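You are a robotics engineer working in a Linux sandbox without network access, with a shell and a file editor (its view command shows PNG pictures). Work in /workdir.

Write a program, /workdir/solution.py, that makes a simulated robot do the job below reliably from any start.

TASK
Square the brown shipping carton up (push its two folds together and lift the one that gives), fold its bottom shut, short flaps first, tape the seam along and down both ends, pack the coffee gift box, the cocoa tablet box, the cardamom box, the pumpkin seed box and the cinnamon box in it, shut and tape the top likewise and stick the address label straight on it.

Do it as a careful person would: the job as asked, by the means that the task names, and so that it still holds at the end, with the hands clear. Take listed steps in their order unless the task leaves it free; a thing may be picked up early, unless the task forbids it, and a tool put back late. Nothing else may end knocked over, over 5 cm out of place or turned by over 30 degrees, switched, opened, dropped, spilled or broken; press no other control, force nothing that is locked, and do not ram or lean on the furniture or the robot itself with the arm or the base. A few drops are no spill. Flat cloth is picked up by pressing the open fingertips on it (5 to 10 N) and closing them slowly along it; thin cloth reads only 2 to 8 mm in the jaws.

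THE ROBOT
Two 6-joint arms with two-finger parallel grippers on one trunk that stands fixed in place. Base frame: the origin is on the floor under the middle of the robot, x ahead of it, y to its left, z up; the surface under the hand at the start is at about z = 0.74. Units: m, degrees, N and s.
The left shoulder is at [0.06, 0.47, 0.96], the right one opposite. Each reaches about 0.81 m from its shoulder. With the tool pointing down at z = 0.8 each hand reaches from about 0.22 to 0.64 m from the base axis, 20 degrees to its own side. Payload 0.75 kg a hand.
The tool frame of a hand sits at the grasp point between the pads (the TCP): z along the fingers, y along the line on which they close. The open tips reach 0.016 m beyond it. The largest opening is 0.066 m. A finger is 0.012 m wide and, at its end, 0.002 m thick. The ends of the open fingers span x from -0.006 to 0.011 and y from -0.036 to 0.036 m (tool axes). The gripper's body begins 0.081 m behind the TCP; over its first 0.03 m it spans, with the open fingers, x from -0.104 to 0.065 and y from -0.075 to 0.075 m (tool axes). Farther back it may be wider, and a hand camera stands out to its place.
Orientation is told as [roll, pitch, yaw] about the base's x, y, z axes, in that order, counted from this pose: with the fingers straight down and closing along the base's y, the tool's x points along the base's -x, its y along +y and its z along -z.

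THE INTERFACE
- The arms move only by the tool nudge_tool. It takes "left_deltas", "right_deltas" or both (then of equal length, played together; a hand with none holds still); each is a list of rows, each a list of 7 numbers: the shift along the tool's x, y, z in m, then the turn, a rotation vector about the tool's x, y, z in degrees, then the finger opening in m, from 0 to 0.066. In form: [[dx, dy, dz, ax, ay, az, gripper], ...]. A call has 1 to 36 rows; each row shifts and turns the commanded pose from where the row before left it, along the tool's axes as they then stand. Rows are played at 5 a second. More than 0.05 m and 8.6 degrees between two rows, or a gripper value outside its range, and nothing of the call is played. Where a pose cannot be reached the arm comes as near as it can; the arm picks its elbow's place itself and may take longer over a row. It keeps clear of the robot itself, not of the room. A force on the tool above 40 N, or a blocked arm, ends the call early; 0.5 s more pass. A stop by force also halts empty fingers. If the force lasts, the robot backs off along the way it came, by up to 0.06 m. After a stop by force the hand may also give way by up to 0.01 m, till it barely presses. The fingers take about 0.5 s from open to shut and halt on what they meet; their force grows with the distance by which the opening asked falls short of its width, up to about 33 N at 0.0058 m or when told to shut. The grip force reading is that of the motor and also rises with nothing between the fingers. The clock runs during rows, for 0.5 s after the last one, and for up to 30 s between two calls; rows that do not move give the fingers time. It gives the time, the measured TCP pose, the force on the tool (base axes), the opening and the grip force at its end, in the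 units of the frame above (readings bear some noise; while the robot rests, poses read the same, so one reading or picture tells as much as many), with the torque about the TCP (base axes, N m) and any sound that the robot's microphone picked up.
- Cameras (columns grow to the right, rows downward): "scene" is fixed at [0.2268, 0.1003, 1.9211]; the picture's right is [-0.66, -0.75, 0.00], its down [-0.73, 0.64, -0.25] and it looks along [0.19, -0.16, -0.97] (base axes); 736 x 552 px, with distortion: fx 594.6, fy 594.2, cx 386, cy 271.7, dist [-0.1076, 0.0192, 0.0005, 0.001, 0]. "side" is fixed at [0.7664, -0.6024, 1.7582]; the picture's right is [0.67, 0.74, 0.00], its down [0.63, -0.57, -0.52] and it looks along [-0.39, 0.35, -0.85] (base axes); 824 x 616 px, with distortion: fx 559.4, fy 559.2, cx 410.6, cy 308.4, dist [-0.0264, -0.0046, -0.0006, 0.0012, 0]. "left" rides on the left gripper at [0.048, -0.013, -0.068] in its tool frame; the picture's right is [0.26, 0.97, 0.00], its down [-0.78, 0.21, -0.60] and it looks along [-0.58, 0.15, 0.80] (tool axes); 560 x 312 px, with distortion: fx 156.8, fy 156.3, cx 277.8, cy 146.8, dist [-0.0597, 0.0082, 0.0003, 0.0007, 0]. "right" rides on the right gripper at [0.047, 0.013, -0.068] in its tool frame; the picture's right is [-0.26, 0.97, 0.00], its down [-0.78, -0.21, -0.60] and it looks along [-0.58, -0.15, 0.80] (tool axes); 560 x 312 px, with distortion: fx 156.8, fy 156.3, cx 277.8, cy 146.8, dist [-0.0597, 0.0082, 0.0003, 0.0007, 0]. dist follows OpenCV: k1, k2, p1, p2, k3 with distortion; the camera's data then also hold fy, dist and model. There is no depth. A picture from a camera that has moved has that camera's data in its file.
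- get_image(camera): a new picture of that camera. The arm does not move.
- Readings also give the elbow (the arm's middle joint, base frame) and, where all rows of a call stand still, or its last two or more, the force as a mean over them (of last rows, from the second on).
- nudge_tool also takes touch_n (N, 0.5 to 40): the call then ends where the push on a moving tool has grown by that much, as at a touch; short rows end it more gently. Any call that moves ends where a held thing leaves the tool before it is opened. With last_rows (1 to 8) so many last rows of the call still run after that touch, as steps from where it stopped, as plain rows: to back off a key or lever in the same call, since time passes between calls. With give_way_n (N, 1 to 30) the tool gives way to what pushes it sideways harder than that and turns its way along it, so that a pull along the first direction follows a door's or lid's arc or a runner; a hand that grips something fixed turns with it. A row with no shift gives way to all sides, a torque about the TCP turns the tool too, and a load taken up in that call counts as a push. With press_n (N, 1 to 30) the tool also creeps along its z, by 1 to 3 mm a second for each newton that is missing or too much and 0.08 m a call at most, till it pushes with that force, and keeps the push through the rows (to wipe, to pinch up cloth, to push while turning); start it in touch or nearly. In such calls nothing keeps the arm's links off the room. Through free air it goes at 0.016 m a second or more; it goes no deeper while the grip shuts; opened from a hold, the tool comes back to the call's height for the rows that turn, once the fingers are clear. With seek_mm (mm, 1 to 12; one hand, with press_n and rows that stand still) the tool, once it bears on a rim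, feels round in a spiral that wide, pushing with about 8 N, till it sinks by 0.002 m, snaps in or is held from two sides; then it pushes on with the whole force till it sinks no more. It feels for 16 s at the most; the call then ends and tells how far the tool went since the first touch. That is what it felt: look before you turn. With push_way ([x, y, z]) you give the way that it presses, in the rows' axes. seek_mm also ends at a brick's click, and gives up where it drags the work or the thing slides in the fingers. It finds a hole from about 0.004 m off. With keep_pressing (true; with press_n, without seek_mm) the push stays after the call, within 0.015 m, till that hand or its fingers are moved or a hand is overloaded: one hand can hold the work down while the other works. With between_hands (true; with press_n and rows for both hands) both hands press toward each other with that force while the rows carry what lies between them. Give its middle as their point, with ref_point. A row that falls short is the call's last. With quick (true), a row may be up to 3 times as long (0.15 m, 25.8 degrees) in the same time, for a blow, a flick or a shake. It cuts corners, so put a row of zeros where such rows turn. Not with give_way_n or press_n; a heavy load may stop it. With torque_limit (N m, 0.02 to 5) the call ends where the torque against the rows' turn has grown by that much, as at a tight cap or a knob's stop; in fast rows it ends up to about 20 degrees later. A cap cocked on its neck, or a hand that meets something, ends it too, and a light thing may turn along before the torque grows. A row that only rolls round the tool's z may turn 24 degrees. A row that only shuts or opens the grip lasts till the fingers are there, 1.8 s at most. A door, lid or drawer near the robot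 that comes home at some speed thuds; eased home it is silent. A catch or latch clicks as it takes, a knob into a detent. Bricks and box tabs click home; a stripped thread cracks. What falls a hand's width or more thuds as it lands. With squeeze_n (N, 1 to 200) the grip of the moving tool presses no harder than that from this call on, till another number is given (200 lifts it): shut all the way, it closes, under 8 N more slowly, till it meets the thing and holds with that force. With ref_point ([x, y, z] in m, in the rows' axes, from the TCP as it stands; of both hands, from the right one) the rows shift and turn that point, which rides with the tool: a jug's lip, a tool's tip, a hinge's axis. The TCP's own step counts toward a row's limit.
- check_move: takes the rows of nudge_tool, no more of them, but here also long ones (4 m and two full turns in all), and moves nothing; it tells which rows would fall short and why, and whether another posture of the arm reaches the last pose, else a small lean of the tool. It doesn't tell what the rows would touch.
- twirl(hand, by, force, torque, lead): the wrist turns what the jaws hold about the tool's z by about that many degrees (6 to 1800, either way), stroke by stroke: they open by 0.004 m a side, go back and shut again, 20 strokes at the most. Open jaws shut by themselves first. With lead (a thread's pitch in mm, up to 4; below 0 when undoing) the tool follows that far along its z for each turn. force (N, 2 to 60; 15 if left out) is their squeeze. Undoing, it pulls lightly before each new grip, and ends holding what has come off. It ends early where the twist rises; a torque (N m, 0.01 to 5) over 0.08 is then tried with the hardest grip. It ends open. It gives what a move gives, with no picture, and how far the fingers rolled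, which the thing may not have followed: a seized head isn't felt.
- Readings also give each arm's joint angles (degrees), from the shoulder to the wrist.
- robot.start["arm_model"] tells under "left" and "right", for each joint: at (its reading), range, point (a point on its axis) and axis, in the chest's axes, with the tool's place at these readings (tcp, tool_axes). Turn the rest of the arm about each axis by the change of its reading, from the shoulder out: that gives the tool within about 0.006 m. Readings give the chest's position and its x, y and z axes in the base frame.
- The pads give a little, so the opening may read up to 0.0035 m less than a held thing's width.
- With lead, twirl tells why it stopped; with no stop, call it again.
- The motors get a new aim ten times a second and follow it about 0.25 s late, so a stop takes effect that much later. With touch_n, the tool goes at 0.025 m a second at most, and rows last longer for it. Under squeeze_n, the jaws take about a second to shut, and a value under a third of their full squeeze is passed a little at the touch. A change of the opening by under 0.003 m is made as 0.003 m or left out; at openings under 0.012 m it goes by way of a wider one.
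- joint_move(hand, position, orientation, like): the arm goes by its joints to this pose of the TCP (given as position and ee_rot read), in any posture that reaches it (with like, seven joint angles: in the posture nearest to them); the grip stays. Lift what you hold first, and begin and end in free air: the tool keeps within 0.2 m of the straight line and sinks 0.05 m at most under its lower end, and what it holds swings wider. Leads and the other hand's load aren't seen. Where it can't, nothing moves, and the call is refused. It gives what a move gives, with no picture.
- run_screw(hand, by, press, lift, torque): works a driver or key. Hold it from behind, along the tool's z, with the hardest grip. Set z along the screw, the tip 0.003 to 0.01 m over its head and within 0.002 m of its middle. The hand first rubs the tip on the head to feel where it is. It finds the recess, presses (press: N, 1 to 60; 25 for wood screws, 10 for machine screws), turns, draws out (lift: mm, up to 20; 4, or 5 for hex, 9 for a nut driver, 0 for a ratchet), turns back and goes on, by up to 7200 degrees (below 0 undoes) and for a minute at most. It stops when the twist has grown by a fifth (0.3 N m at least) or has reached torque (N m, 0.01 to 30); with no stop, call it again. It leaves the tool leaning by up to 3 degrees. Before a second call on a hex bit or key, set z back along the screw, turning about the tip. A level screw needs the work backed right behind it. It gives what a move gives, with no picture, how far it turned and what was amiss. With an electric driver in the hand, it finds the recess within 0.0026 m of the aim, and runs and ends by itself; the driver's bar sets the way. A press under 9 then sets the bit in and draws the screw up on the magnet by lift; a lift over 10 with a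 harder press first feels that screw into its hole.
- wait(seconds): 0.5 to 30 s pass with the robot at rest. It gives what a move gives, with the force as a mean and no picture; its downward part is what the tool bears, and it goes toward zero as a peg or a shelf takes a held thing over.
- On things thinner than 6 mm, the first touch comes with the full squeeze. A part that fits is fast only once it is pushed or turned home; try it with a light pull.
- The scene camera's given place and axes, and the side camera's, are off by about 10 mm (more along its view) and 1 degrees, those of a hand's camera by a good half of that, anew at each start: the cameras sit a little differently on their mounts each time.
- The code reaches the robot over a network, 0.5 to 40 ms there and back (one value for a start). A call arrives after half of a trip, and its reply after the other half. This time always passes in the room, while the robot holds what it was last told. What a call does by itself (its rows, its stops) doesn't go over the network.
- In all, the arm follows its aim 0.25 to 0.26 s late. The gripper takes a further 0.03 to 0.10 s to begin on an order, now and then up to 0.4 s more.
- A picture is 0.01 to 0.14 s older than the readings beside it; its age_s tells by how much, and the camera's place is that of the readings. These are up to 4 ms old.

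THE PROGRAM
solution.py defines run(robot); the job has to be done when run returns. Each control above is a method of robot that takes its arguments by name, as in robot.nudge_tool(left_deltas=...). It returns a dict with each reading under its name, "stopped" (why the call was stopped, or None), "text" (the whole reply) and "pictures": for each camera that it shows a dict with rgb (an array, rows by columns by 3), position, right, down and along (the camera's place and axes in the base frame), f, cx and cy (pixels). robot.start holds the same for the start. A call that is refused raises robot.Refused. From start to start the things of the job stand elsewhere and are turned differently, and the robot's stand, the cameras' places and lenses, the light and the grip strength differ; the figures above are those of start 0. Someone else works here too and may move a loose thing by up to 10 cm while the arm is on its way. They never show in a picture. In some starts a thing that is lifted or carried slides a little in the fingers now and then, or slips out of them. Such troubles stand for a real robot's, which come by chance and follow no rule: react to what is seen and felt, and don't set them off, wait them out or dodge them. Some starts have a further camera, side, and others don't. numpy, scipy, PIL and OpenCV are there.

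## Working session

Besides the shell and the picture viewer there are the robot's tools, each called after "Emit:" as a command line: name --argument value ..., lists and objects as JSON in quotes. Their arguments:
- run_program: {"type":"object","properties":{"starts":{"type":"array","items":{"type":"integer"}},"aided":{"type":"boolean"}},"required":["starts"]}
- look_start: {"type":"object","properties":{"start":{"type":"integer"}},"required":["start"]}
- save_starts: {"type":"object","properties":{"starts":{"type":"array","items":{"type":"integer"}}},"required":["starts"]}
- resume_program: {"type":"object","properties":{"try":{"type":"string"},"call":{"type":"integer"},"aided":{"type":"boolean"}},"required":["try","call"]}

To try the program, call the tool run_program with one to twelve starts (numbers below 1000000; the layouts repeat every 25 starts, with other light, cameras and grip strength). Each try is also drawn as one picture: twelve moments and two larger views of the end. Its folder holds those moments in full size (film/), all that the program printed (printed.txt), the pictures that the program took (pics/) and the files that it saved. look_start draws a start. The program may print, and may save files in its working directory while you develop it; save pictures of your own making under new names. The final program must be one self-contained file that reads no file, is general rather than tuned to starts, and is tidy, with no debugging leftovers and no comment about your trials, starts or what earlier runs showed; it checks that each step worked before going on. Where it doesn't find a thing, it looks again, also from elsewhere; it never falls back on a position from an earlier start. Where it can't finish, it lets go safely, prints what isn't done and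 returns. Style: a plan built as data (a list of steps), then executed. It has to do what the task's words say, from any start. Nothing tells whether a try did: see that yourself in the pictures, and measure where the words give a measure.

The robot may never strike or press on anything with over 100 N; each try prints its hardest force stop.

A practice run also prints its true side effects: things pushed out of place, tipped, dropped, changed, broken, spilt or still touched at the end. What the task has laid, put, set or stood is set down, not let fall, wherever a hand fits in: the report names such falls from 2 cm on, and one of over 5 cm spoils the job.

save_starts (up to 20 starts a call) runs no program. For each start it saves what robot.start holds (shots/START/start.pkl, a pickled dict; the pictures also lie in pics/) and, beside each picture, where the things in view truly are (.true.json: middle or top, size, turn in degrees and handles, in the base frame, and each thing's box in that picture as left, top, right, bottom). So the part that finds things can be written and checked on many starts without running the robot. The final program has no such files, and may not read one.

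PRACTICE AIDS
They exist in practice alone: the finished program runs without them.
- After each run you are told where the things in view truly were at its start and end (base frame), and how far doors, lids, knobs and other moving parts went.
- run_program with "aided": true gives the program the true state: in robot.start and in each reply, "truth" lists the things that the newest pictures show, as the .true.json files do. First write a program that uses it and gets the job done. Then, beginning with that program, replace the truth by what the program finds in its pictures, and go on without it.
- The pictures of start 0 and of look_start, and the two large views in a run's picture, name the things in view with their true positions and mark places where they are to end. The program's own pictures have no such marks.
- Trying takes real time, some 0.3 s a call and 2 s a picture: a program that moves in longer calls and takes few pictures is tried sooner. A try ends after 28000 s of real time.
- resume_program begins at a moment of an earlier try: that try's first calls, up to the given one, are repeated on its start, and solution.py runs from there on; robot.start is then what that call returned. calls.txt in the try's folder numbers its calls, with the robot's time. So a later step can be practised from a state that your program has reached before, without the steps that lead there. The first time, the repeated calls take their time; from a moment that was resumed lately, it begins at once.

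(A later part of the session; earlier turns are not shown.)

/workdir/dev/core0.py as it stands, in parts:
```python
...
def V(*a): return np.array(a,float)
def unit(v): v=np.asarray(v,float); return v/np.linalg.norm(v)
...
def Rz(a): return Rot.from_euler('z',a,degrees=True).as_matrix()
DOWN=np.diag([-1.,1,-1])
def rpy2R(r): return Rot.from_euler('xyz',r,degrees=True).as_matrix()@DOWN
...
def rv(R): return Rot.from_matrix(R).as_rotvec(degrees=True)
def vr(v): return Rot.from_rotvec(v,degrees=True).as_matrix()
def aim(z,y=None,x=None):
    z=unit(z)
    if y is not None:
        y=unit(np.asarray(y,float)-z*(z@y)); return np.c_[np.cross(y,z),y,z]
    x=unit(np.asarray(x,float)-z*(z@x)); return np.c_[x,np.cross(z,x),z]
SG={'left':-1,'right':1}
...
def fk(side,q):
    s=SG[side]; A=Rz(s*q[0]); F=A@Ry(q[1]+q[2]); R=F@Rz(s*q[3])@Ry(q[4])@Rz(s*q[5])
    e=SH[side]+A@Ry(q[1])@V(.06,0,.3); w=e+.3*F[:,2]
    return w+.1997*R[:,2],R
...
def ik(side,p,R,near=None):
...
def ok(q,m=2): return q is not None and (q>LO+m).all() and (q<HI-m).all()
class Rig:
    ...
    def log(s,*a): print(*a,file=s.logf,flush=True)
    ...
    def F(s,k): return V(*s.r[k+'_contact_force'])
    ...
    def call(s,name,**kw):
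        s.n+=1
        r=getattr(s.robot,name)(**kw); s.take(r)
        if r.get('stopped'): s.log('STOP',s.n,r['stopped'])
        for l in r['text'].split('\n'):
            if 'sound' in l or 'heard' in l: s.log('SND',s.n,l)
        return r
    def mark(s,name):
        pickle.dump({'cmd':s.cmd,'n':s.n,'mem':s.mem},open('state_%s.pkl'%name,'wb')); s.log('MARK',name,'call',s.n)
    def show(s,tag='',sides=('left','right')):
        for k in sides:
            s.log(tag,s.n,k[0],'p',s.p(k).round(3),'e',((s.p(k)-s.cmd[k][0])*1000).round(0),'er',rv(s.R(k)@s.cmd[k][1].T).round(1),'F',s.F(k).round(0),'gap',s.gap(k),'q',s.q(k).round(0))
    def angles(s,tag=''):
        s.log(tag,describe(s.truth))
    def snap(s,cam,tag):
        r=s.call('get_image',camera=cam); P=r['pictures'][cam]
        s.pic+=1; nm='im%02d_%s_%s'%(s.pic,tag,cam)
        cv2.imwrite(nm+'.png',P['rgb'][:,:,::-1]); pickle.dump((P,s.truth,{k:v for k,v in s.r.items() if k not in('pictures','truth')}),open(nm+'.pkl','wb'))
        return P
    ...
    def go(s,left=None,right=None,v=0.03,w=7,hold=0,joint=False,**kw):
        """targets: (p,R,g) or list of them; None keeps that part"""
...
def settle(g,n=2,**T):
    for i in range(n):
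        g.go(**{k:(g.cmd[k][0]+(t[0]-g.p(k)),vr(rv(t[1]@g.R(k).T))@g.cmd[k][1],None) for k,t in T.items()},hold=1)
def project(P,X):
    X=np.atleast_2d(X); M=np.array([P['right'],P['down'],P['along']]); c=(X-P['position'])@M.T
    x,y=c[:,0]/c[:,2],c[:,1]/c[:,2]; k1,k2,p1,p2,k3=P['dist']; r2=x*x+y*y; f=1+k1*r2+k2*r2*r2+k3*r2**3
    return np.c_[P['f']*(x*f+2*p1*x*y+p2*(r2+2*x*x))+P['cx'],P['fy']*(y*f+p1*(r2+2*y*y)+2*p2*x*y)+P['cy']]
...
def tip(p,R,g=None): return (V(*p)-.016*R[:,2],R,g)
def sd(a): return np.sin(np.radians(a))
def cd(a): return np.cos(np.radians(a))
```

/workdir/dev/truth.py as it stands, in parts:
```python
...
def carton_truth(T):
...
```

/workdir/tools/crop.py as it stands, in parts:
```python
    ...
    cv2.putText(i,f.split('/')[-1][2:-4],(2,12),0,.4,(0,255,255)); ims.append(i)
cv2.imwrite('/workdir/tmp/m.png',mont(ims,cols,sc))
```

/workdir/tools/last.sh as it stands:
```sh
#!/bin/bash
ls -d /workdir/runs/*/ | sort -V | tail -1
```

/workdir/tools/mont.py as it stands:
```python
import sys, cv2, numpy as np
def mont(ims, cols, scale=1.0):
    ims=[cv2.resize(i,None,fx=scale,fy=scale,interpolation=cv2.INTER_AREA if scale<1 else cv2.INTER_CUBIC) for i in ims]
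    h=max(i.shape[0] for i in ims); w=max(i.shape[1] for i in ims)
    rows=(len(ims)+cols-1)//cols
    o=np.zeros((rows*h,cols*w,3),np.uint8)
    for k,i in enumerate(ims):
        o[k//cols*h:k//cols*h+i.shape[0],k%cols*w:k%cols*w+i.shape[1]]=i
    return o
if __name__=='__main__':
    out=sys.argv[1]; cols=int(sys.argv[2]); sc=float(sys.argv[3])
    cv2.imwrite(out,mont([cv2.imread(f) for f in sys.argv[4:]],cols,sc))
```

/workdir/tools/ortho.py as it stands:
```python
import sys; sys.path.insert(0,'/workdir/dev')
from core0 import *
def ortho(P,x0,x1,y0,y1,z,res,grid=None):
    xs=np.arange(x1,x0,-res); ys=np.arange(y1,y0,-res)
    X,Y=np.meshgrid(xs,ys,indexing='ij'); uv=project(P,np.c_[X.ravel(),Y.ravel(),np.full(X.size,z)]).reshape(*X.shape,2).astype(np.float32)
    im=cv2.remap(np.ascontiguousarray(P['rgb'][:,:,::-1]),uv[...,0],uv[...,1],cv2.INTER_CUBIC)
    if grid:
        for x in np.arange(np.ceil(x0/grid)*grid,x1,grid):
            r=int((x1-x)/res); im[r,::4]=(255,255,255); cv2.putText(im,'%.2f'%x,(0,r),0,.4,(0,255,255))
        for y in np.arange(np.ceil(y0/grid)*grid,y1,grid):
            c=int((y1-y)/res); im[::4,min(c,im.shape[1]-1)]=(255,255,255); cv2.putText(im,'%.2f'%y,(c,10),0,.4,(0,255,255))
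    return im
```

Emit:
run_program --starts '[8]' --aided true

```text
start 8: the program ran to its end; ended at 260 s after 146 calls; force stops 0; side effects: none; picture: runs/011_start8/film.png
truly, at the start (base frame, m): coffee gift box middle [0.609, 0.448, 0.76], turned -27.0 degrees; brown shipping carton inside top [0.418, 0.056, 0.828], turned -90.0 degrees; cocoa tablet box middle [0.535, 0.278, 0.758], turned -173.0 degrees; cardamom box middle [0.383, 0.437, 0.755], turned 128.0 degrees; pumpkin seed box middle [0.417, -0.57, 0.756], turned -89.0 degrees; cinnamon box middle [0.648, -0.45, 0.754], turned -68.0 degrees; address label middle [0.647, 0.285, 0.815], turned -72.0 degrees; brown shipping carton left bottom flap middle [0.373, 0.091, 0.749], turned to 0.0 degrees (shut 90.0, open 0.0); brown shipping carton left wall middle [0.463, 0.091, 0.749], turned to 2.0 degrees (shut 90.0, open 0.0); brown shipping carton front bottom flap middle [0.369, 0.056, 0.742], turned to 0.0 degrees (shut 90.0, open 0.0); brown shipping carton back bottom flap middle [0.368, -0.114, 0.752], turned to 0.0 degrees (shut 90.0, open 0.0); brown shipping carton right bottom flap middle [0.372, -0.149, 0.745], turned to -0.0 degrees (shut 90.0, open 0.0); brown shipping carton left top flap middle [0.553, 0.091, 0.749], turned to 0.0 degrees (shut 90.0, open 0.0); brown shipping carton back wall middle [0.462, -0.114, 0.752], turned to 178.0 degrees (shut 90.0, open 0.0); brown shipping carton right wall middle [0.462, -0.149, 0.745], turned to 2.0 degrees (shut 90.0, open 0.0); brown shipping carton front top flap middle [0.557, 0.055, 0.742], turned to 0.0 degrees (shut 90.0, open 0.0)
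truly, at the end (base frame, m): coffee gift box middle [0.609, 0.448, 0.76], turned -27.0 degrees; brown shipping carton inside top [0.409, 0.007, 0.828], turned -85.0 degrees; cocoa tablet box middle [0.535, 0.278, 0.758], turned -173.0 degrees; cardamom box middle [0.383, 0.437, 0.755], turned 128.0 degrees; pumpkin seed box middle [0.417, -0.57, 0.756], turned -89.0 degrees; cinnamon box middle [0.648, -0.45, 0.754], turned -68.0 degrees; address label middle [0.647, 0.285, 0.815], turned -72.0 degrees; brown shipping carton right wall middle [0.469, -0.194, 0.745], turned to 2.0 degrees (shut 90.0, open 0.0); red tape gun middle [0.518, -0.333, 0.769], turned 1.0 degrees; brown shipping carton back wall middle [0.467, -0.159, 0.752], turned to 178.0 degrees (shut 90.0, open 0.0); brown shipping carton right bottom flap middle [0.38, -0.201, 0.745], turned to 0.1 degrees (shut 90.0, open 0.0); brown shipping carton back bottom flap middle [0.373, -0.166, 0.752], turned to 0.0 degrees (shut 90.0, open 0.0); brown shipping carton left wall middle [0.45, 0.046, 0.749], turned to 2.0 degrees (shut 90.0, open 0.0); brown shipping carton back top flap middle [0.56, -0.151, 0.752], turned to -0.3 degrees (shut 90.0, open 0.0); brown shipping carton left bottom flap middle [0.361, 0.038, 0.749], turned to 0.0 degrees (shut 90.0, open 0.0); brown shipping carton left top flap middle [0.54, 0.053, 0.749], turned to -0.3 degrees (shut 90.0, open 0.0)
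truly, parts that move: brown shipping carton left bottom flap turns from 90 (shut) to 0 (open) degrees: 0 at the start, 0 to 0 on the way, 0 at the end; brown shipping carton left wall turns from 90 (shut) to 0 (open) degrees: 2 at the start, 2 to 2.8 on the way, 2 at the end; brown shipping carton front bottom flap turns from 90 (shut) to 0 (open) degrees: 0 at the start, 0 to 0 on the way, 0 at the end; brown shipping carton back bottom flap turns from 90 (shut) to 0 (open) degrees: 0 at the start, 0 to 0 on the way, 0 at the end; brown shipping carton right bottom flap turns from 90 (shut) to 0 (open) degrees: -0 at the start, -0 to 0.1 on the way, 0.1 at the end; brown shipping carton left top flap turns from 90 (shut) to 0 (open) degrees: 0 at the start, -0.3 to 0 on the way, -0.3 at the end; brown shipping carton back wall turns from 90 (shut) to 0 (open) degrees: 178 at the start, 177.2 to 178 on the way, 178 at the end; brown shipping carton right wall turns from 90 (shut) to 0 (open) degrees: 2 at the start, 2 to 2.8 on the way, 2 at the end
```

```bash
cd $(/workdir/tools/last.sh); pwd; sed "s/top=.*long/long/" log.txt | cut -c1-130
```

```text
/workdir/runs/011_start8
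('y', 35) ('x', -10, 0) 8:2.0 14:2.0 23:2.0 30:2.0 ^20:2.0 ^17:2.1 ^15:2.1 zr 0.761 [0.46 0.06 0.  ]
('y', 35) ('x', -3, 0) 7:2.0 14:2.0 23:2.0 28:2.0 ^19:2.0 ^17:2.0 ^13:2.0 zr 0.762 [0.46 0.06 0.  ]
('y', 35) ('x', 8, 0) 6:2.0 14:2.0 22:2.0 29:2.0 ^22:2.0 ^20:2.0 ^19:2.0 zr 0.762 [0.46 0.07 0.  ]
('y', 35) ('x', 15, 0.008) 6:2.0 6:2.0 5:2.0 6:2.0 ^3:2.0 ^2:2.0 ^-2:2.0 zr 0.773 [0.46 0.08 0.  ]
('x', 25) ('x', -10, 0) 8:2.0 13:2.0 21:2.0 28:2.0 ^14:2.0 ^13:2.0 ^10:2.0 zr 0.761 [0.47 0.05 0.  ]
('x', 25) ('x', -3, 0) 6:2.0 12:2.0 21:2.0 27:2.0 ^19:2.0 ^16:2.0 ^12:2.0 zr 0.761 [0.46 0.05 0.  ]
('x', 25) ('x', 8, 0) 6:2.0 11:2.0 19:2.0 25:2.0 ^18:2.0 ^17:2.0 ^15:2.0 zr 0.762 [0.45 0.06 0.  ]
('x', 25) ('x', 15, 0.008) 5:2.0 4:2.0 6:2.0 6:2.0 ^2:2.0 ^0:2.0 ^-1:2.0 zr 0.773 [0.45 0.07 0.  ]
('x', 15) ('x', -10, 0) 6:2.0 15:2.0 23:2.0 27:2.0 ^21:2.0 ^19:2.1 ^17:2.7 zr 0.762 [0.45 0.03 0.  ]
('x', 15) ('x', -3, 0) 6:2.0 13:2.0 22:2.0 28:2.0 ^22:2.0 ^20:2.1 ^19:2.7 zr 0.761 [0.45 0.03 0.  ]
('x', 15) ('x', 8, 0) 5:2.0 12:2.0 23:2.0 29:2.0 ^21:2.0 ^20:2.0 ^17:2.8 zr 0.763 [0.45 0.04 0.  ]
('x', 15) ('x', 15, 0.008) 4:2.0 8:2.0 6:2.0 7:2.0 ^4:2.0 ^1:2.0 ^0:2.0 zr 0.772 [0.45 0.04 0.  ]
```

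```bash
cd /workdir; cat > tools/fitk.py <<'EOF'
import sys; sys.path.insert(0,'/workdir/dev')
from core0 import *
def jac(side,q):
    p,R=fk(side,q); J=np.zeros((6,6))
    for i in range(6):
        d=np.zeros(6); d[i]=.01; P,Q=fk(side,q+d); J[:3,i]=(P-p)/np.radians(.01); J[3:,i]=rv(Q@R.T)/.01
    return J
def load(f):
    o=[]; f=open(f,'rb')
    try:
        while 1: o.append(pickle.load(f))
    except EOFError: return o
if __name__=='__main__':
  for run in sys.argv[1:]:
    D=load(run+'/data.pkl')
    for k in SG:
        E=[];T=[]
        for cmd,r in D:
            if r['stopped']: continue
            qm=np.delete(V(*r[k+'_joint angles']),2); qm=ik(k,V(*r[k+'_position']),rpy2R(r[k+'_ee_rot']),qm); qc=ik(k,cmd[k][0],cmd[k][1],qm)
            if qm is None or qc is None: continue
            J=jac(k,qm); E.append(np.radians(qm-qc)); T.append(J.T@np.r_[r.get(k+'_mean force',r[k+'_contact_force']),r[k+'_ft_torque']])
        E=np.array(E);T=np.array(T)
        for i in range(6):
            a=np.polyfit(E[:,i],T[:,i],1); print(k,i,'K %.1f b %.2f res %.2f'%(*a,np.std(T[:,i]-np.polyval(a,E[:,i]))),'err pct',np.degrees(np.percentile(E[:,i],[0,10,25,50,75,90,100])).round(2))
EOF
python3 tools/fitk.py runs/011_start8 runs/010_start0
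```

```text
left 0 K 162.4 b 0.26 res 0.78 err pct [-3.68 -2.72 -2.35 -0.26 -0.03  0.17  1.09]
left 1 K 58.7 b -1.68 res 2.10 err pct [-1.09 -0.81 -0.53 -0.34  0.03  2.01  2.63]
left 2 K 318.1 b 2.24 res 1.44 err pct [-1.36 -0.91 -0.57 -0.18  0.15  0.44  0.94]
left 3 K 58.2 b -0.38 res 0.41 err pct [-1.99 -1.51 -0.72 -0.14  0.37  0.6   1.42]
left 4 K 167.2 b -0.23 res 1.48 err pct [-0.68 -0.17  0.04  0.29  0.48  0.83  1.28]
left 5 K 7.4 b 0.01 res 0.06 err pct [-1.87 -1.35 -0.79 -0.49 -0.21  0.04  0.54]
right 0 K 152.8 b -0.33 res 0.45 err pct [-3.77 -3.2  -2.36 -0.05  0.17  0.33  1.42]
right 1 K 51.7 b -0.11 res 1.79 err pct [-1.03 -0.84 -0.69 -0.43  1.45  1.87  2.45]
right 2 K 290.4 b -0.63 res 1.94 err pct [-1.08 -0.37  0.03  0.4   0.77  1.05  1.45]
right 3 K 68.6 b -1.11 res 0.37 err pct [-2.08 -1.7  -1.    0.7   0.95  1.11  1.92]
right 4 K 58.3 b 0.82 res 1.85 err pct [-0.89 -0.44 -0.25  0.06  0.3   0.58  1.08]
right 5 K 9.6 b 0.07 res 0.07 err pct [-2.62 -1.5  -0.94 -0.59 -0.31  0.01  1.11]Traceback (most recent call last):
  File "/workdir/tools/fitk.py", line 15, in <module>
    D=load(run+'/data.pkl')
  File "/workdir/tools/fitk.py", line 9, in load
    o=[]; f=open(f,'rb')
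            ~~~~^^^^^^^^
FileNotFoundError: [Errno 2] No such file or directory: 'runs/010_start0/data.pkl'
```

```bash
cd /workdir; cat > tools/fitk2.py <<'EOF'
from fitk import *
from scipy.optimize import least_squares
D=load(sys.argv[1]+'/data.pkl'); st=pickle.load(open('/workdir/shots/%s/start.pkl'%sys.argv[1].split('start')[1],'rb'))
for k in SG:
    S=[]
    for cmd,r in D[::2]:
        if r['stopped']: break
        qm=np.delete(V(*r[k+'_joint angles']),2); qm=ik(k,V(*r[k+'_position']),rpy2R(r[k+'_ee_rot']),qm)
        J=jac(k,qm); S.append((cmd[k],qm,J,np.r_[r.get(k+'_mean force',r[k+'_contact_force']),r[k+'_ft_torque']]))
    p0=V(*st[k+'_position'])
    def errs(x):
        R=vr(x[3:6]); return np.array([np.radians(qm-ik(k,p0+x[:3]/1000+R@(c[0]-p0),R@c[1],qm)) for c,qm,J,W in S])
    def res(x):
        E=errs(x); return np.concatenate([(np.linalg.solve(J.T,x[6:12]*e)-W)*V(1,1,1,5,5,5) for e,(c,qm,J,W) in zip(E,S)])
    s=least_squares(res,np.r_[np.zeros(6),155,250,230,50,40,10],diff_step=None,x_scale=np.r_[np.ones(6),np.full(6,20)])
    print(k,st[k+'_ee_rot'],s.x.round(2),s.fun.reshape(-1,6).std(0))
    E=np.degrees(errs(s.x)); print(np.percentile(E,[10,25,50,75,90],axis=0).round(2))
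    T=np.array([J.T@W for c,qm,J,W in S]); print('mv',np.linalg.lstsq(np.c_[np.radians(E),np.ones(len(E))],T,rcond=None)[0].T.round(1))
EOF
cd tools; python3 fitk2.py ../runs/011_start8
```

```text
left [0.3, 0.6, -0.1] [  2.1   -2.21  -4.96  -0.55   0.32   0.24 128.04 104.23  67.75  24.49  50.57 -17.01] [4.4446 4.3776 3.9516 2.5356 4.7802 2.2986]
[[-3.02 -1.86 -0.11 -2.56 -0.03 -0.9 ]
 [-2.65 -1.69  0.13 -1.95  0.2  -0.4 ]
 [-0.55 -1.52  0.61 -1.33  0.43 -0.03]
 [-0.32 -1.2   0.9  -0.83  0.75  0.16]
 [-0.18  0.94  1.38 -0.62  1.01  0.5 ]]
mv [[152.9 -25.7  29.4  36.7  22.4  21.2   0.7]
 [ 87.   64.7 106.7 -12.9  10.7  -7.3   0.3]
 [  3.5  -1.5 244.3  15.7 127.8   5.7  -1.7]
 [ 21.8  -1.2 -24.8   6.6 -21.3  17.2   0.4]
 [ 20.5 -32.5 110.7   7.1  85.6 -26.5  -1.1]
 [ -0.    0.9   0.7   3.2  -0.8   4.4   0. ]]
right [-0.6, 0.2, 0.1] [  1.65   1.87  -0.37   0.9   -0.25  -0.56 146.5   53.08  57.05  67.23  26.56   0.73] [4.4173 2.8363 2.6319 3.0436 3.8145 0.8479]
[[-3.28 -1.18  0.28 -2.5   0.19 -1.52]
 [-2.49 -1.05  0.58 -1.8   0.4  -1.04]
 [-0.21 -0.33  0.94 -0.26  0.63 -0.71]
 [-0.02  1.37  1.12 -0.02  0.89 -0.32]
 [ 0.09  1.73  1.48  0.12  1.1  -0.07]]
mv [[129.4   0.  -10.4  33.5  -6.4   0.8   0.3]
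 [ -5.   65.1 146.1  52.3  77.6  29.9  -1.2]
 [-23.1 -13.  292.7  90.3 206.8  23.   -3.6]
 [ 32.9  -0.4  -4.5  27.8  -2.1   5.9   0.1]
 [ -4.7 -31.1 154.2  38.5 144.1   0.7  -2.5]
 [ -8.7   1.    0.4  12.    0.   11.5   0.1]]
```

```bash
cd /workdir/tools; python3 - <<'EOF'
from fitk import *
D=load('../runs/011_start8/data.pkl')
k='right'
for cmd,r in D[1:14]:
    qm=np.delete(V(*r[k+'_joint angles']),2); qm=ik(k,V(*r[k+'_position']),rpy2R(r[k+'_ee_rot']),qm); qc=ik(k,cmd[k][0],cmd[k][1],qm); J=jac(k,qm)
    W=np.r_[r.get(k+'_mean force',r[k+'_contact_force']),r[k+'_ft_torque']]
    print((qm-qc).round(2),W.round(1),(J.T@W).round(2))
EOF
```

```text
[-0.07 -1.03  0.96  0.88  0.1   0.22] [-9.2 -6.2  2.3 -0.1  0.2 -0.1] [-0.49  0.75  3.63  0.13  2.49  0.05]
[-0.01 -0.44 -0.02  1.    0.36 -0.39] [-8.9 -6.3  2.5 -0.1  0.2 -0. ] [-0.54  1.04  3.75  0.07  2.43 -0.  ]
[ 0.02 -0.51 -0.16  1.    0.34 -0.43] [-5.6 -3.   4.4 -0.1  0.2 -0. ] [ 0.03 -0.53  1.71  0.16  1.54  0.01]
[-0.13 -0.49  0.34  0.73 -0.21 -0.34] [-9.7 -7.7  2.8  0.  -0.2  0. ] [-0.74  0.97  3.9  -0.1   2.33 -0.01]
[-0.98 -0.57  0.56  0.18  0.19  0.12] [-10.  -13.8   4.    0.2  -0.2  -0.1] [-3.28  1.1   4.93 -0.69  3.16  0.16]
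[-2.19 -0.51  0.74 -0.62  0.7  -0.54] [-12.7 -23.2   7.3   0.2  -0.1   0. ] [-6.27  1.11  7.02 -1.78  4.86 -0.02]
[-3.11 -0.54  0.94 -1.48  1.04 -0.81] [-11.2 -29.5   7.1   0.2  -0.2   0.1] [-9.11  1.64  7.88 -2.84  5.39 -0.09]
[-3.39  0.77  0.22 -1.7   0.73 -0.71] [  5.9 -20.1   0.9   0.1  -0.2   0.1] [-9.4   0.68  2.06 -3.43  1.44 -0.1 ]
[-3.07  1.72  0.1  -1.77  0.9   0.44] [  5.3 -18.   -3.1  -0.1  -0.4   0. ] [-8.48  2.4   2.65 -3.17  1.16  0.09]
[-2.88  2.44  0.3  -1.48  0.6   1.11] [  6.5 -14.4  -5.8  -0.1  -0.3  -0.2] [-7.51  3.1   2.14 -2.61  0.47  0.29]
[ 0.33  0.14 -0.52  0.78  0.19 -0.14] [ 5.7  6.1  4.7 -0.2  0.  -0. ] [ 1.05 -3.72 -4.01 -0.02 -1.4   0.03]
[-0.05  2.06  0.08  0.62 -0.21 -0.31] [-1.9 -0.1 -5.4  0.1 -0.2  0.1] [ 0.45  2.52  1.6   0.28 -0.05 -0.03]
[ 0.16  2.1  -0.8   0.39  0.38  0.03] [10.7  6.5 -4.1 -0.2  0.2 -0. ] [ 0.09  0.18 -3.36 -0.06 -2.27  0.01]
```

```bash
cd /workdir; cat > solution.py <<'EOF'
import sys; sys.path.insert(0,'/workdir/dev')
from core0 import *
def run(robot):
    g=Rig(robot)
    g.go(right=(V(.35,-.45,1.0),DOWN),left=(V(.3,.45,1.0),DOWN)); g.snap('scene','a')
    C=carton_truth(g.truth); c=C['t'].copy(); c[2]=0; M=Rz(np.degrees(np.arctan2(C['R'][1,0],C['R'][0,0])))
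    RL=M@aim([0,-sd(15),-cd(15)],x=[0,1,0]); RR=lambda l:M@aim([0,sd(l),-cd(l)],x=[0,-1,0]); op=.04
    L=lambda d,z,x=0:tip(c+M@V(x,.12+d,z),RL,op); R=lambda d,z,x=0:tip(c+M@V(x,-.29-d,z),RR(0),op)
    g.go(left=L(.02,.80),right=R(.015,.80),joint=True)
    g.go(left=L(.02,.76),right=R(.015,.76)); g.go(left=L(.02,.738),right=R(.015,.738),hold=1,v=.004)
    g.go(left=L(-.014,.737,-.012),right=R(-.022,.742,-.005),v=.004,hold=3); g.angles('push'); g.show()
    for z in (.012,.024,.036,.048):
        g.go(right=R(-.022-z*.4,.742+z,-.005),v=.004,hold=2); g.angles('  z %.3f F %.0f'%(g.p('right')[2],g.F('right')[1]))
    if carton_truth(g.truth)['th']<4: return
    g.go(left=L(0,.737,-.004),right=R(-.02,.80),v=.004); g.angles('relax')
    def arc(a,r,l=0,dz=0): return tip(c+M@V(0,-.12-.17*cd(a)+r,.745+.17*sd(a)+dz),RR(l),op)
    for a,r,l,dz in((25,.012,0,0),(45,.005,0,-.003),(70,0,10,-.008),(90,-.003,20,-.012)):
        g.go(right=arc(a,r,l,dz),v=.005,hold=1); g.angles('  a%d F %.0f %.0f'%(a,g.F('left')[1],g.F('right')[1]))
    g.snap('side','90'); g.snap('scene','90'); g.show(); g.mark('sq')
    g.go(right=[arc(a,-.003,20,-.012) for a in(80,70,60,50,40)],v=.01); g.angles('back')
    g.call('wait',seconds=10); g.angles('10s')
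    for top in (100,110):
        g.go(right=[arc(a,-.003,20,-.012) for a in range(50,top+1,10)],v=.01,hold=2); g.angles('to%d'%top)
        g.go(right=[arc(a,-.003,20,-.012) for a in range(top-10,49,-10)],v=.01,hold=3); g.angles('back')
    g.snap('side','e');g.snap('scene','e')
EOF
```

```text
(no output)
```

Emit:
run_program --starts '[8]' --aided true

```text
start 8: the program ran to its end; ended at 65 s after 25 calls; force stops 1, the hardest at 40 N; side effects: enc carton left is still touched; picture: runs/012_start8/film.png
truly, at the start (base frame, m): coffee gift box middle [0.609, 0.448, 0.76], turned -27.0 degrees; brown shipping carton inside top [0.418, 0.056, 0.828], turned -90.0 degrees; cocoa tablet box middle [0.535, 0.278, 0.758], turned -173.0 degrees; cardamom box middle [0.383, 0.437, 0.755], turned 128.0 degrees; pumpkin seed box middle [0.417, -0.57, 0.756], turned -89.0 degrees; cinnamon box middle [0.648, -0.45, 0.754], turned -68.0 degrees; address label middle [0.647, 0.285, 0.815], turned -72.0 degrees; brown shipping carton left bottom flap middle [0.373, 0.091, 0.749], turned to 0.0 degrees (shut 90.0, open 0.0); brown shipping carton left wall middle [0.463, 0.091, 0.749], turned to 2.0 degrees (shut 90.0, open 0.0); brown shipping carton front bottom flap middle [0.369, 0.056, 0.742], turned to 0.0 degrees (shut 90.0, open 0.0); brown shipping carton back bottom flap middle [0.368, -0.114, 0.752], turned to 0.0 degrees (shut 90.0, open 0.0); brown shipping carton right bottom flap middle [0.372, -0.149, 0.745], turned to -0.0 degrees (shut 90.0, open 0.0); brown shipping carton left top flap middle [0.553, 0.091, 0.749], turned to 0.0 degrees (shut 90.0, open 0.0); brown shipping carton back wall middle [0.462, -0.114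, 0.752], turned to 178.0 degrees (shut 90.0, open 0.0); brown shipping carton right wall middle [0.462, -0.149, 0.745], turned to 2.0 degrees (shut 90.0, open 0.0); brown shipping carton front top flap middle [0.557, 0.055, 0.742], turned to 0.0 degrees (shut 90.0, open 0.0)
truly, at the end (base frame, m): coffee gift box middle [0.609, 0.448, 0.76], turned -27.0 degrees; brown shipping carton inside top [0.431, 0.079, 0.828], turned -92.0 degrees; cocoa tablet box middle [0.537, 0.279, 0.758], turned -171.0 degrees; cardamom box middle [0.383, 0.437, 0.755], turned 128.0 degrees; pumpkin seed box middle [0.417, -0.57, 0.756], turned -89.0 degrees; cinnamon box middle [0.648, -0.45, 0.754], turned -68.0 degrees; address label middle [0.647, 0.285, 0.815], turned -72.0 degrees; brown shipping carton left wall middle [0.478, 0.116, 0.771], turned to 17.4 degrees (shut 90.0, open 0.0); brown shipping carton right wall middle [0.468, -0.125, 0.767], turned to 17.4 degrees (shut 90.0, open 0.0); brown shipping carton back wall middle [0.47, -0.085, 0.796], turned to 162.6 degrees (shut 90.0, open 0.0); brown shipping carton left bottom flap middle [0.388, 0.12, 0.771], turned to 0.0 degrees (shut 90.0, open 0.0); brown shipping carton left top flap middle [0.567, 0.113, 0.771], turned to 0.0 degrees (shut 90.0, open 0.0); brown shipping carton right bottom flap middle [0.378, -0.121, 0.767], turned to -0.0 degrees (shut 90.0, open 0.0); brown shipping carton back bottom flap middle [0.376, -0.081, 0.796], turned to 0.0 degrees (shut 90.0, open 0.0); brown shipping carton right top flap middle [0.558, -0.128, 0.767], turned to -0.0 degrees (shut 90.0, open 0.0); brown shipping carton back top flap middle [0.564, -0.089, 0.796], turned to 0.0 degrees (shut 90.0, open 0.0)
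truly, parts that move: brown shipping carton left bottom flap turns from 90 (shut) to 0 (open) degrees: 0 at the start, 0 to 0 on the way, 0 at the end; brown shipping carton left wall turns from 90 (shut) to 0 (open) degrees: 2 at the start, 2 to 63.7 on the way, 17.4 at the end; brown shipping carton front bottom flap turns from 90 (shut) to 0 (open) degrees: 0 at the start, 0 to 0.1 on the way, 0.1 at the end; brown shipping carton back bottom flap turns from 90 (shut) to 0 (open) degrees: 0 at the start, 0 to 0 on the way, 0 at the end; brown shipping carton right bottom flap turns from 90 (shut) to 0 (open) degrees: -0 at the start, -0 to -0 on the way, -0 at the end; brown shipping carton left top flap turns from 90 (shut) to 0 (open) degrees: 0 at the start, 0 to 0 on the way, 0 at the end; brown shipping carton back wall turns from 90 (shut) to 0 (open) degrees: 178 at the start, 116.3 to 178 on the way, 162.6 at the end; brown shipping carton right wall turns from 90 (shut) to 0 (open) degrees: 2 at the start, 2 to 63.7 on the way, 17.4 at the end
```

```bash
cd $(/workdir/tools/last.sh); pwd; sed "s/top=.*long/long/" log.txt | cut -c1-130
```

```text
/workdir/runs/012_start8
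push th=2.0 c=[ 0.465 -0.024  0.747] long=[-0.01  1.   -0.  ] 
 6 l p [0.461 0.185 0.756] e [ 9. 19.  3.] er [ 1.2 -0.5 -0.1] F [-14.  23.  11.] gap 0.0405 q [ 31.  41.  91.  17.  42. -72.]
 6 r p [ 0.463 -0.232  0.758] e [  7. -20.   0.] er [-0.8  0.4 -0.8] F [-12. -23.   6.] gap 0.04 q [ 31.  40.  89.  -1.  51. -58.]
  z 0.761 F -21 th=3.0 c=[ 0.465 -0.024  0.748] long=[-0.01  1.    0.  ] 
  z 0.765 F -21 th=4.3 c=[ 0.464 -0.024  0.75 ] long=[-0.  1.  0.] 
  z 0.771 F -21 th=6.2 c=[ 0.464 -0.024  0.753] long=[-0.  1. -0.] 
  z 0.783 F -24 th=10.2 c=[ 0.465 -0.023  0.759] long=[-0.01  1.   -0.  ] 
relax th=15.4 c=[ 0.466 -0.021  0.767] long=[-0.  1. -0.] 
  a25 F 8 -6 th=20.9 c=[ 0.466 -0.019  0.774] long=[0. 1. 0.] bb=0 fb=0 lb=0 rb=-0 lt=0
  a45 F 9 -8 th=40.9 c=[ 0.468 -0.004  0.799] long=[-0.01  1.    0.  ] bb=0 fb=0 lb=0 rb=-0 ft=0 lt=0
  a70 F 9 -15 th=63.7 c=[0.47  0.023 0.821] long=[-0.01  1.   -0.01] bb=0 fb=0 lb=0 rb=-0 ft=0 lt=0
STOP 15 stopped in row 12 (right hand): the force on the tool passed its limit at 40 N (the readings are from after the stop); the
  a90 F 0 -0 th=62.5 c=[0.488 0.04  0.823] long=[-0.05  1.   -0.03] bb=0 fb=0 lb=0 rb=-0 ft=0 lt=0
 17 l p [0.476 0.204 0.756] e [16. 24.  4.] er [ 0.3 -0.3  2. ] F [1. 0. 0.] gap 0.04 q [ 28.  41.  91.  19.  43. -74.]
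 17 r p [ 0.489 -0.126  0.911] e [0. 0. 0.] er [0. 0. 0.] F [ 2. -0.  0.] gap 0.04 q [ 35.  36.  67.  12.  68. -57.]
MARK sq call 17
back th=17.4 c=[ 0.473 -0.004  0.769] long=[0.04 1.   0.  ] 
10s th=17.4 c=[ 0.473 -0.004  0.769] long=[0.04 1.   0.  ] 
to100 th=17.4 c=[ 0.473 -0.004  0.769] long=[0.04 1.   0.  ] 
back th=17.4 c=[ 0.473 -0.004  0.769] long=[0.04 1.   0.  ] 
to110 th=17.4 c=[ 0.473 -0.004  0.769] long=[0.04 1.   0.  ] 
back th=17.4 c=[ 0.473 -0.004  0.769] long=[0.04 1.   0.  ] 
```

```bash
cd /workdir; cat > solution.py <<'EOF'
import sys; sys.path.insert(0,'/workdir/dev')
from core0 import *
def run(robot):
    g=Rig(robot)
    P=robot.start['pictures']['side']; a=P['along']; c=P['position']+a*.6
    u=unit(np.cross(a,[0,0,1])); u=u if u[0]>0 else -u
    for nm,R,op in (('x',aim(u,x=a),.066),('xc',aim(u,x=a),0),('y',aim(u,y=a),.066),('x2',aim(u,x=-a),.066),('z',aim(-a,x=u),.066)):
        try:
            g.go(right=(c+R[:,2]*.07,R,op),joint=True,hold=2); settle(g,1,right=(c+R[:,2]*.07,R)); g.snap('side',nm)
        except RuntimeError as e: g.log(e)
EOF
```

```text
(no output)
```

Emit:
run_program --starts '[0]'

```text
start 0: the program ran to its end; ended at 13 s after 10 calls; force stops 0; side effects: none; picture: runs/013_start0/film.png
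truly, at the start (base frame, m): coffee gift box middle [0.403, 0.417, 0.76], turned -174.0 degrees; brown shipping carton inside top [0.425, -0.035, 0.828], turned -90.0 degrees; cocoa tablet box middle [0.345, 0.258, 0.758], turned -48.0 degrees; cardamom box middle [0.481, 0.371, 0.755], turned 174.0 degrees; pumpkin seed box middle [0.378, -0.599, 0.756], turned -132.0 degrees; cinnamon box middle [0.569, -0.592, 0.754], turned 11.0 degrees; address label middle [0.58, 0.21, 0.815], turned -90.0 degrees; brown shipping carton back bottom flap middle [0.376, -0.205, 0.752], turned to 0.0 degrees (shut 90.0, open 0.0); brown shipping carton left bottom flap middle [0.38, 0.0, 0.749], turned to 0.0 degrees (shut 90.0, open 0.0); brown shipping carton right bottom flap middle [0.38, -0.24, 0.745], turned to -0.0 degrees (shut 90.0, open 0.0); brown shipping carton back wall middle [0.47, -0.205, 0.752], turned to 178.0 degrees (shut 90.0, open 0.0); brown shipping carton right wall middle [0.47, -0.24, 0.745], turned to 2.0 degrees (shut 90.0, open 0.0); brown shipping carton front bottom flap middle [0.376, -0.035, 0.742], turned to 0.0 degrees (shut 90.0, open 0.0); brown shipping carton left wall middle [0.47, 0.0, 0.749], turned to 2.0 degrees (shut 90.0, open 0.0); brown shipping carton back top flap middle [0.564, -0.205, 0.752], turned to 0.0 degrees (shut 90.0, open 0.0); brown shipping carton right top flap middle [0.56, -0.24, 0.745], turned to -0.0 degrees (shut 90.0, open 0.0)
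truly, at the end (base frame, m): coffee gift box middle [0.403, 0.417, 0.76], turned -174.0 degrees; brown shipping carton inside top [0.425, -0.035, 0.828], turned -90.0 degrees; cocoa tablet box middle [0.345, 0.258, 0.758], turned -48.0 degrees; cardamom box middle [0.481, 0.371, 0.755], turned 174.0 degrees; pumpkin seed box middle [0.378, -0.599, 0.756], turned -132.0 degrees; cinnamon box middle [0.569, -0.592, 0.754], turned 11.0 degrees; address label middle [0.58, 0.21, 0.815], turned -90.0 degrees; brown shipping carton left bottom flap middle [0.38, 0.0, 0.749], turned to 0.0 degrees (shut 90.0, open 0.0); brown shipping carton front bottom flap middle [0.376, -0.035, 0.742], turned to 0.0 degrees (shut 90.0, open 0.0); brown shipping carton left wall middle [0.47, 0.0, 0.749], turned to 2.0 degrees (shut 90.0, open 0.0); brown shipping carton left top flap middle [0.56, 0.0, 0.749], turned to 0.0 degrees (shut 90.0, open 0.0); label feeder middle [0.606, 0.21, 0.777], turned -90.0 degrees; brown shipping carton front top flap middle [0.564, -0.035, 0.742], turned to 0.0 degrees (shut 90.0, open 0.0); brown shipping carton back bottom flap middle [0.376, -0.205, 0.752], turned to 0.0 degrees (shut 90.0, open 0.0); brown shipping carton back wall middle [0.47, -0.205, 0.752], turned to 178.0 degrees (shut 90.0, open 0.0)
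truly, parts that move: brown shipping carton back bottom flap turns from 90 (shut) to 0 (open) degrees: 0 at the start, 0 to 0 on the way, 0 at the end; brown shipping carton left bottom flap turns from 90 (shut) to 0 (open) degrees: 0 at the start, 0 to 0 on the way, 0 at the end; brown shipping carton right bottom flap turns from 90 (shut) to 0 (open) degrees: -0 at the start, -0 to -0 on the way, -0 at the end; brown shipping carton back wall turns from 90 (shut) to 0 (open) degrees: 178 at the start, 178 to 178 on the way, 178 at the end; brown shipping carton right wall turns from 90 (shut) to 0 (open) degrees: 2 at the start, 2 to 2 on the way, 2 at the end; brown shipping carton front bottom flap turns from 90 (shut) to 0 (open) degrees: 0 at the start, 0 to 0 on the way, 0 at the end; brown shipping carton left wall turns from 90 (shut) to 0 (open) degrees: 2 at the start, 2 to 2 on the way, 2 at the end; brown shipping carton back top flap turns from 90 (shut) to 0 (open) degrees: 0 at the start, 0 to 0 on the way, 0 at the end
```

```bash
cd $(/workdir/tools/last.sh); cat log.txt; python3 - <<'EOF'
import sys,glob; sys.path.insert(0,'/workdir/tools')
from ortho import *
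from mont import mont
ims=[]
for f in sorted(glob.glob('im*side.pkl')):
    P,T,r=pickle.load(open(f,'rb')); p=V(*r['right_position']); R=rpy2R(r['right_ee_rot']); nm=f.split('_')[1]
    ax={'x':(2,1),'y':(2,0),'z':(0,1)}[nm[0]]; res=.0006
    us=np.arange(-.30,.04,res) if ax[0]==2 else np.arange(-.17,.17,res); vs=np.arange(-.13,.11,res)
    U,W=np.meshgrid(us,vs); X=p+U.reshape(-1,1)*R[:,ax[0]]+W.reshape(-1,1)*R[:,ax[1]]+(R[:,2]*-.09 if nm=='z' else 0)
    uv=project(P,X).reshape(*U.shape,2).astype(np.float32); im=cv2.remap(np.ascontiguousarray(P['rgb'][:,:,::-1]),uv[...,0],uv[...,1],cv2.INTER_CUBIC)
    im=(255*(im/255.)**.6).astype(np.uint8)
    for t in np.arange(-.3,.2,.02):
        c=int((t-us[0])/res); 
        if 0<=c<im.shape[1]: im[::5,c]=(0,255,255); cv2.putText(im,'%d'%round(t*100),(c,10),0,.35,(0,0,255))
        c=int((t-vs[0])/res)
        if 0<=c<im.shape[0]: im[c,::5]=(0,255,255); cv2.putText(im,'%d'%round(t*100),(0,c),0,.35,(0,0,255))
    cv2.putText(im,nm,(30,40),0,1,(0,0,255)); ims.append(im)
cv2.imwrite('/workdir/tmp/m.png',mont(ims,2))
EOF
```

```text
unreach right [ 0.5181 -0.184   1.255 ] None
unreach right [ 0.5364 -0.2259  1.2512] [  26.4756    8.0805   57.856  -177.9984  -60.9145  -72.1856]
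unreach right [ 0.5228 -0.3772  1.3371] [  27.7397   35.5713   47.5498   43.7289 -105.0993   46.7319]
```

View /workdir/tmp/m.png

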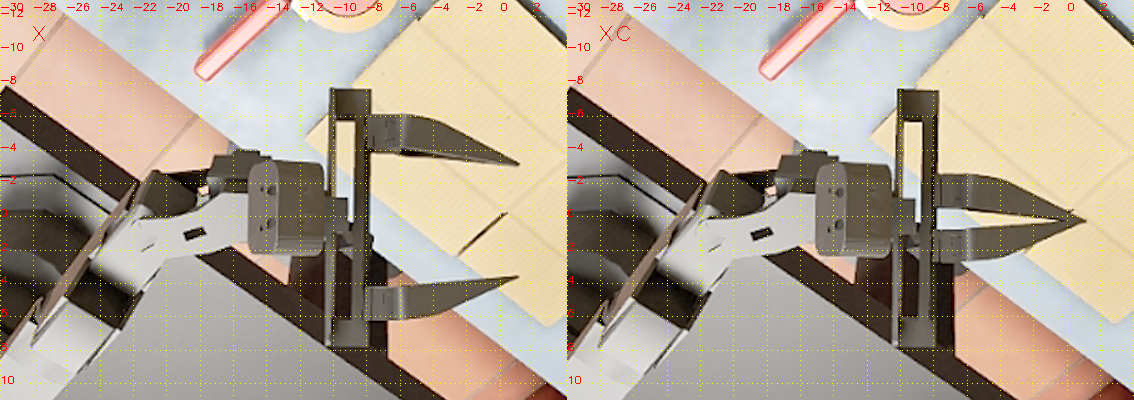

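```bash
cd /workdir; cat > solution.py <<'EOF'
import sys; sys.path.insert(0,'/workdir/dev')
from core0 import *
def run(robot):
    g=Rig(robot)
    P=robot.start['pictures']['side']; a=P['along']; c=P['position']+a*.6
    u=unit(np.cross(a,[0,0,1])); u=u if u[0]>0 else -u
    for nm,f in (('y',lambda v:aim(v,y=a)),('y2',lambda v:aim(v,y=-a)),('x2',lambda v:aim(v,x=-a)),('z',lambda v:aim(-a,x=v))):
        for ang in (0,20,-20,40,-40,60,-60,90,-90,120,180):
            R=f(vr(a*ang)@u); p=c+R[:,2]*.07-(a*.05 if nm=='z' else 0)
            if ok(ik('right',p,R),8): break
        try:
            g.go(right=(p,R,.066),joint=True,hold=2); settle(g,1,right=(p,R)); g.snap('side',nm)
        except RuntimeError as e: g.log(e)
EOF
cat > tools/handview.py <<'EOF'
import sys,glob; sys.path.insert(0,'/workdir/tools')
from ortho import *
from mont import mont
ims=[]
for f in sorted(glob.glob('im*side.pkl')):
    P,T,r=pickle.load(open(f,'rb')); p=V(*r['right_position']); R=rpy2R(r['right_ee_rot']); nm=f.split('_')[1]
    ax={'x':(2,1),'y':(2,0),'z':(0,1)}[nm[0]]; res=.0005
    us=np.arange(-.26,.04,res) if ax[0]==2 else np.arange(-.15,.15,res); vs=np.arange(-.14,.10,res)
    U,W=np.meshgrid(us,vs); X=p+U.reshape(-1,1)*R[:,ax[0]]+W.reshape(-1,1)*R[:,ax[1]]+(R[:,2]*-.09 if nm=='z' else 0)
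    uv=project(P,X).reshape(*U.shape,2).astype(np.float32); im=cv2.remap(np.ascontiguousarray(P['rgb'][:,:,::-1]),uv[...,0],uv[...,1],cv2.INTER_CUBIC)
    im=(255*(im/255.)**.6).astype(np.uint8)
    for t in np.arange(-.3,.2,.02):
        c=int((t-us[0])/res); 
        if 0<=c<im.shape[1]: im[::5,c]=(0,255,255); cv2.putText(im,'%d'%round(t*100),(c,10),0,.35,(0,0,255))
        c=int((t-vs[0])/res)
        if 0<=c<im.shape[0]: im[c,::5]=(0,255,255); cv2.putText(im,'%d'%round(t*100),(0,c),0,.35,(0,0,255))
    cv2.putText(im,nm,(30,40),0,1,(0,0,255)); ims.append(im)
cv2.imwrite('/workdir/tmp/m.png',mont(ims,2))
EOF
```

```text
(no output)
```

Emit:
run_program --starts '[0]' --aided true

```text
start 0: the program ran to its end; ended at 27 s after 12 calls; force stops 0; side effects: none; picture: runs/014_start0/film.png
truly, at the start (base frame, m): coffee gift box middle [0.403, 0.417, 0.76], turned -174.0 degrees; brown shipping carton inside top [0.425, -0.035, 0.828], turned -90.0 degrees; cocoa tablet box middle [0.345, 0.258, 0.758], turned -48.0 degrees; cardamom box middle [0.481, 0.371, 0.755], turned 174.0 degrees; pumpkin seed box middle [0.378, -0.599, 0.756], turned -132.0 degrees; cinnamon box middle [0.569, -0.592, 0.754], turned 11.0 degrees; address label middle [0.58, 0.21, 0.815], turned -90.0 degrees; brown shipping carton back bottom flap middle [0.376, -0.205, 0.752], turned to 0.0 degrees (shut 90.0, open 0.0); brown shipping carton left bottom flap middle [0.38, 0.0, 0.749], turned to 0.0 degrees (shut 90.0, open 0.0); brown shipping carton right bottom flap middle [0.38, -0.24, 0.745], turned to -0.0 degrees (shut 90.0, open 0.0); brown shipping carton back wall middle [0.47, -0.205, 0.752], turned to 178.0 degrees (shut 90.0, open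 0.0); brown shipping carton right wall middle [0.47, -0.24, 0.745], turned to 2.0 degrees (shut 90.0, open 0.0); brown shipping carton front bottom flap middle [0.376, -0.035, 0.742], turned to 0.0 degrees (shut 90.0, open 0.0); brown shipping carton left wall middle [0.47, 0.0, 0.749], turned to 2.0 degrees (shut 90.0, open 0.0); brown shipping carton back top flap middle [0.564, -0.205, 0.752], turned to 0.0 degrees (shut 90.0, open 0.0); brown shipping carton right top flap middle [0.56, -0.24, 0.745], turned to -0.0 degrees (shut 90.0, open 0.0)
truly, at the end (base frame, m): coffee gift box middle [0.403, 0.417, 0.76], turned -174.0 degrees; brown shipping carton inside top [0.425, -0.035, 0.828], turned -90.0 degrees; cocoa tablet box middle [0.345, 0.258, 0.758], turned -48.0 degrees; cardamom box middle [0.481, 0.371, 0.755], turned 174.0 degrees; pumpkin seed box middle [0.378, -0.599, 0.756], turned -132.0 degrees; cinnamon box middle [0.569, -0.592, 0.754], turned 11.0 degrees; address label middle [0.58, 0.21, 0.815], turned -90.0 degrees; brown shipping carton left bottom flap middle [0.38, 0.0, 0.749], turned to 0.0 degrees (shut 90.0, open 0.0); brown shipping carton front bottom flap middle [0.376, -0.035, 0.742], turned to 0.0 degrees (shut 90.0, open 0.0); brown shipping carton left wall middle [0.47, 0.0, 0.749], turned to 2.0 degrees (shut 90.0, open 0.0); brown shipping carton left top flap middle [0.56, 0.0, 0.749], turned to 0.0 degrees (shut 90.0, open 0.0); label feeder middle [0.606, 0.21, 0.777], turned -90.0 degrees; brown shipping carton front top flap middle [0.564, -0.035, 0.742], turned to 0.0 degrees (shut 90.0, open 0.0); brown shipping carton back bottom flap middle [0.376, -0.205, 0.752], turned to 0.0 degrees (shut 90.0, open 0.0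); brown shipping carton back wall middle [0.47, -0.205, 0.752], turned to 178.0 degrees (shut 90.0, open 0.0)
truly, parts that move: brown shipping carton back bottom flap turns from 90 (shut) to 0 (open) degrees: 0 at the start, 0 to 0 on the way, 0 at the end; brown shipping carton left bottom flap turns from 90 (shut) to 0 (open) degrees: 0 at the start, 0 to 0 on the way, 0 at the end; brown shipping carton right bottom flap turns from 90 (shut) to 0 (open) degrees: -0 at the start, -0 to -0 on the way, -0 at the end; brown shipping carton back wall turns from 90 (shut) to 0 (open) degrees: 178 at the start, 178 to 178 on the way, 178 at the end; brown shipping carton right wall turns from 90 (shut) to 0 (open) degrees: 2 at the start, 2 to 2 on the way, 2 at the end; brown shipping carton front bottom flap turns from 90 (shut) to 0 (open) degrees: 0 at the start, 0 to 0 on the way, 0 at the end; brown shipping carton left wall turns from 90 (shut) to 0 (open) degrees: 2 at the start, 2 to 2 on the way, 2 at the end; brown shipping carton back top flap turns from 90 (shut) to 0 (open) degrees: 0 at the start, 0 to 0 on the way, 0 at the end
```

```bash
cd $(/workdir/tools/last.sh); cat log.txt; python3 /workdir/tools/handview.py
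```

```text
(no output)
```

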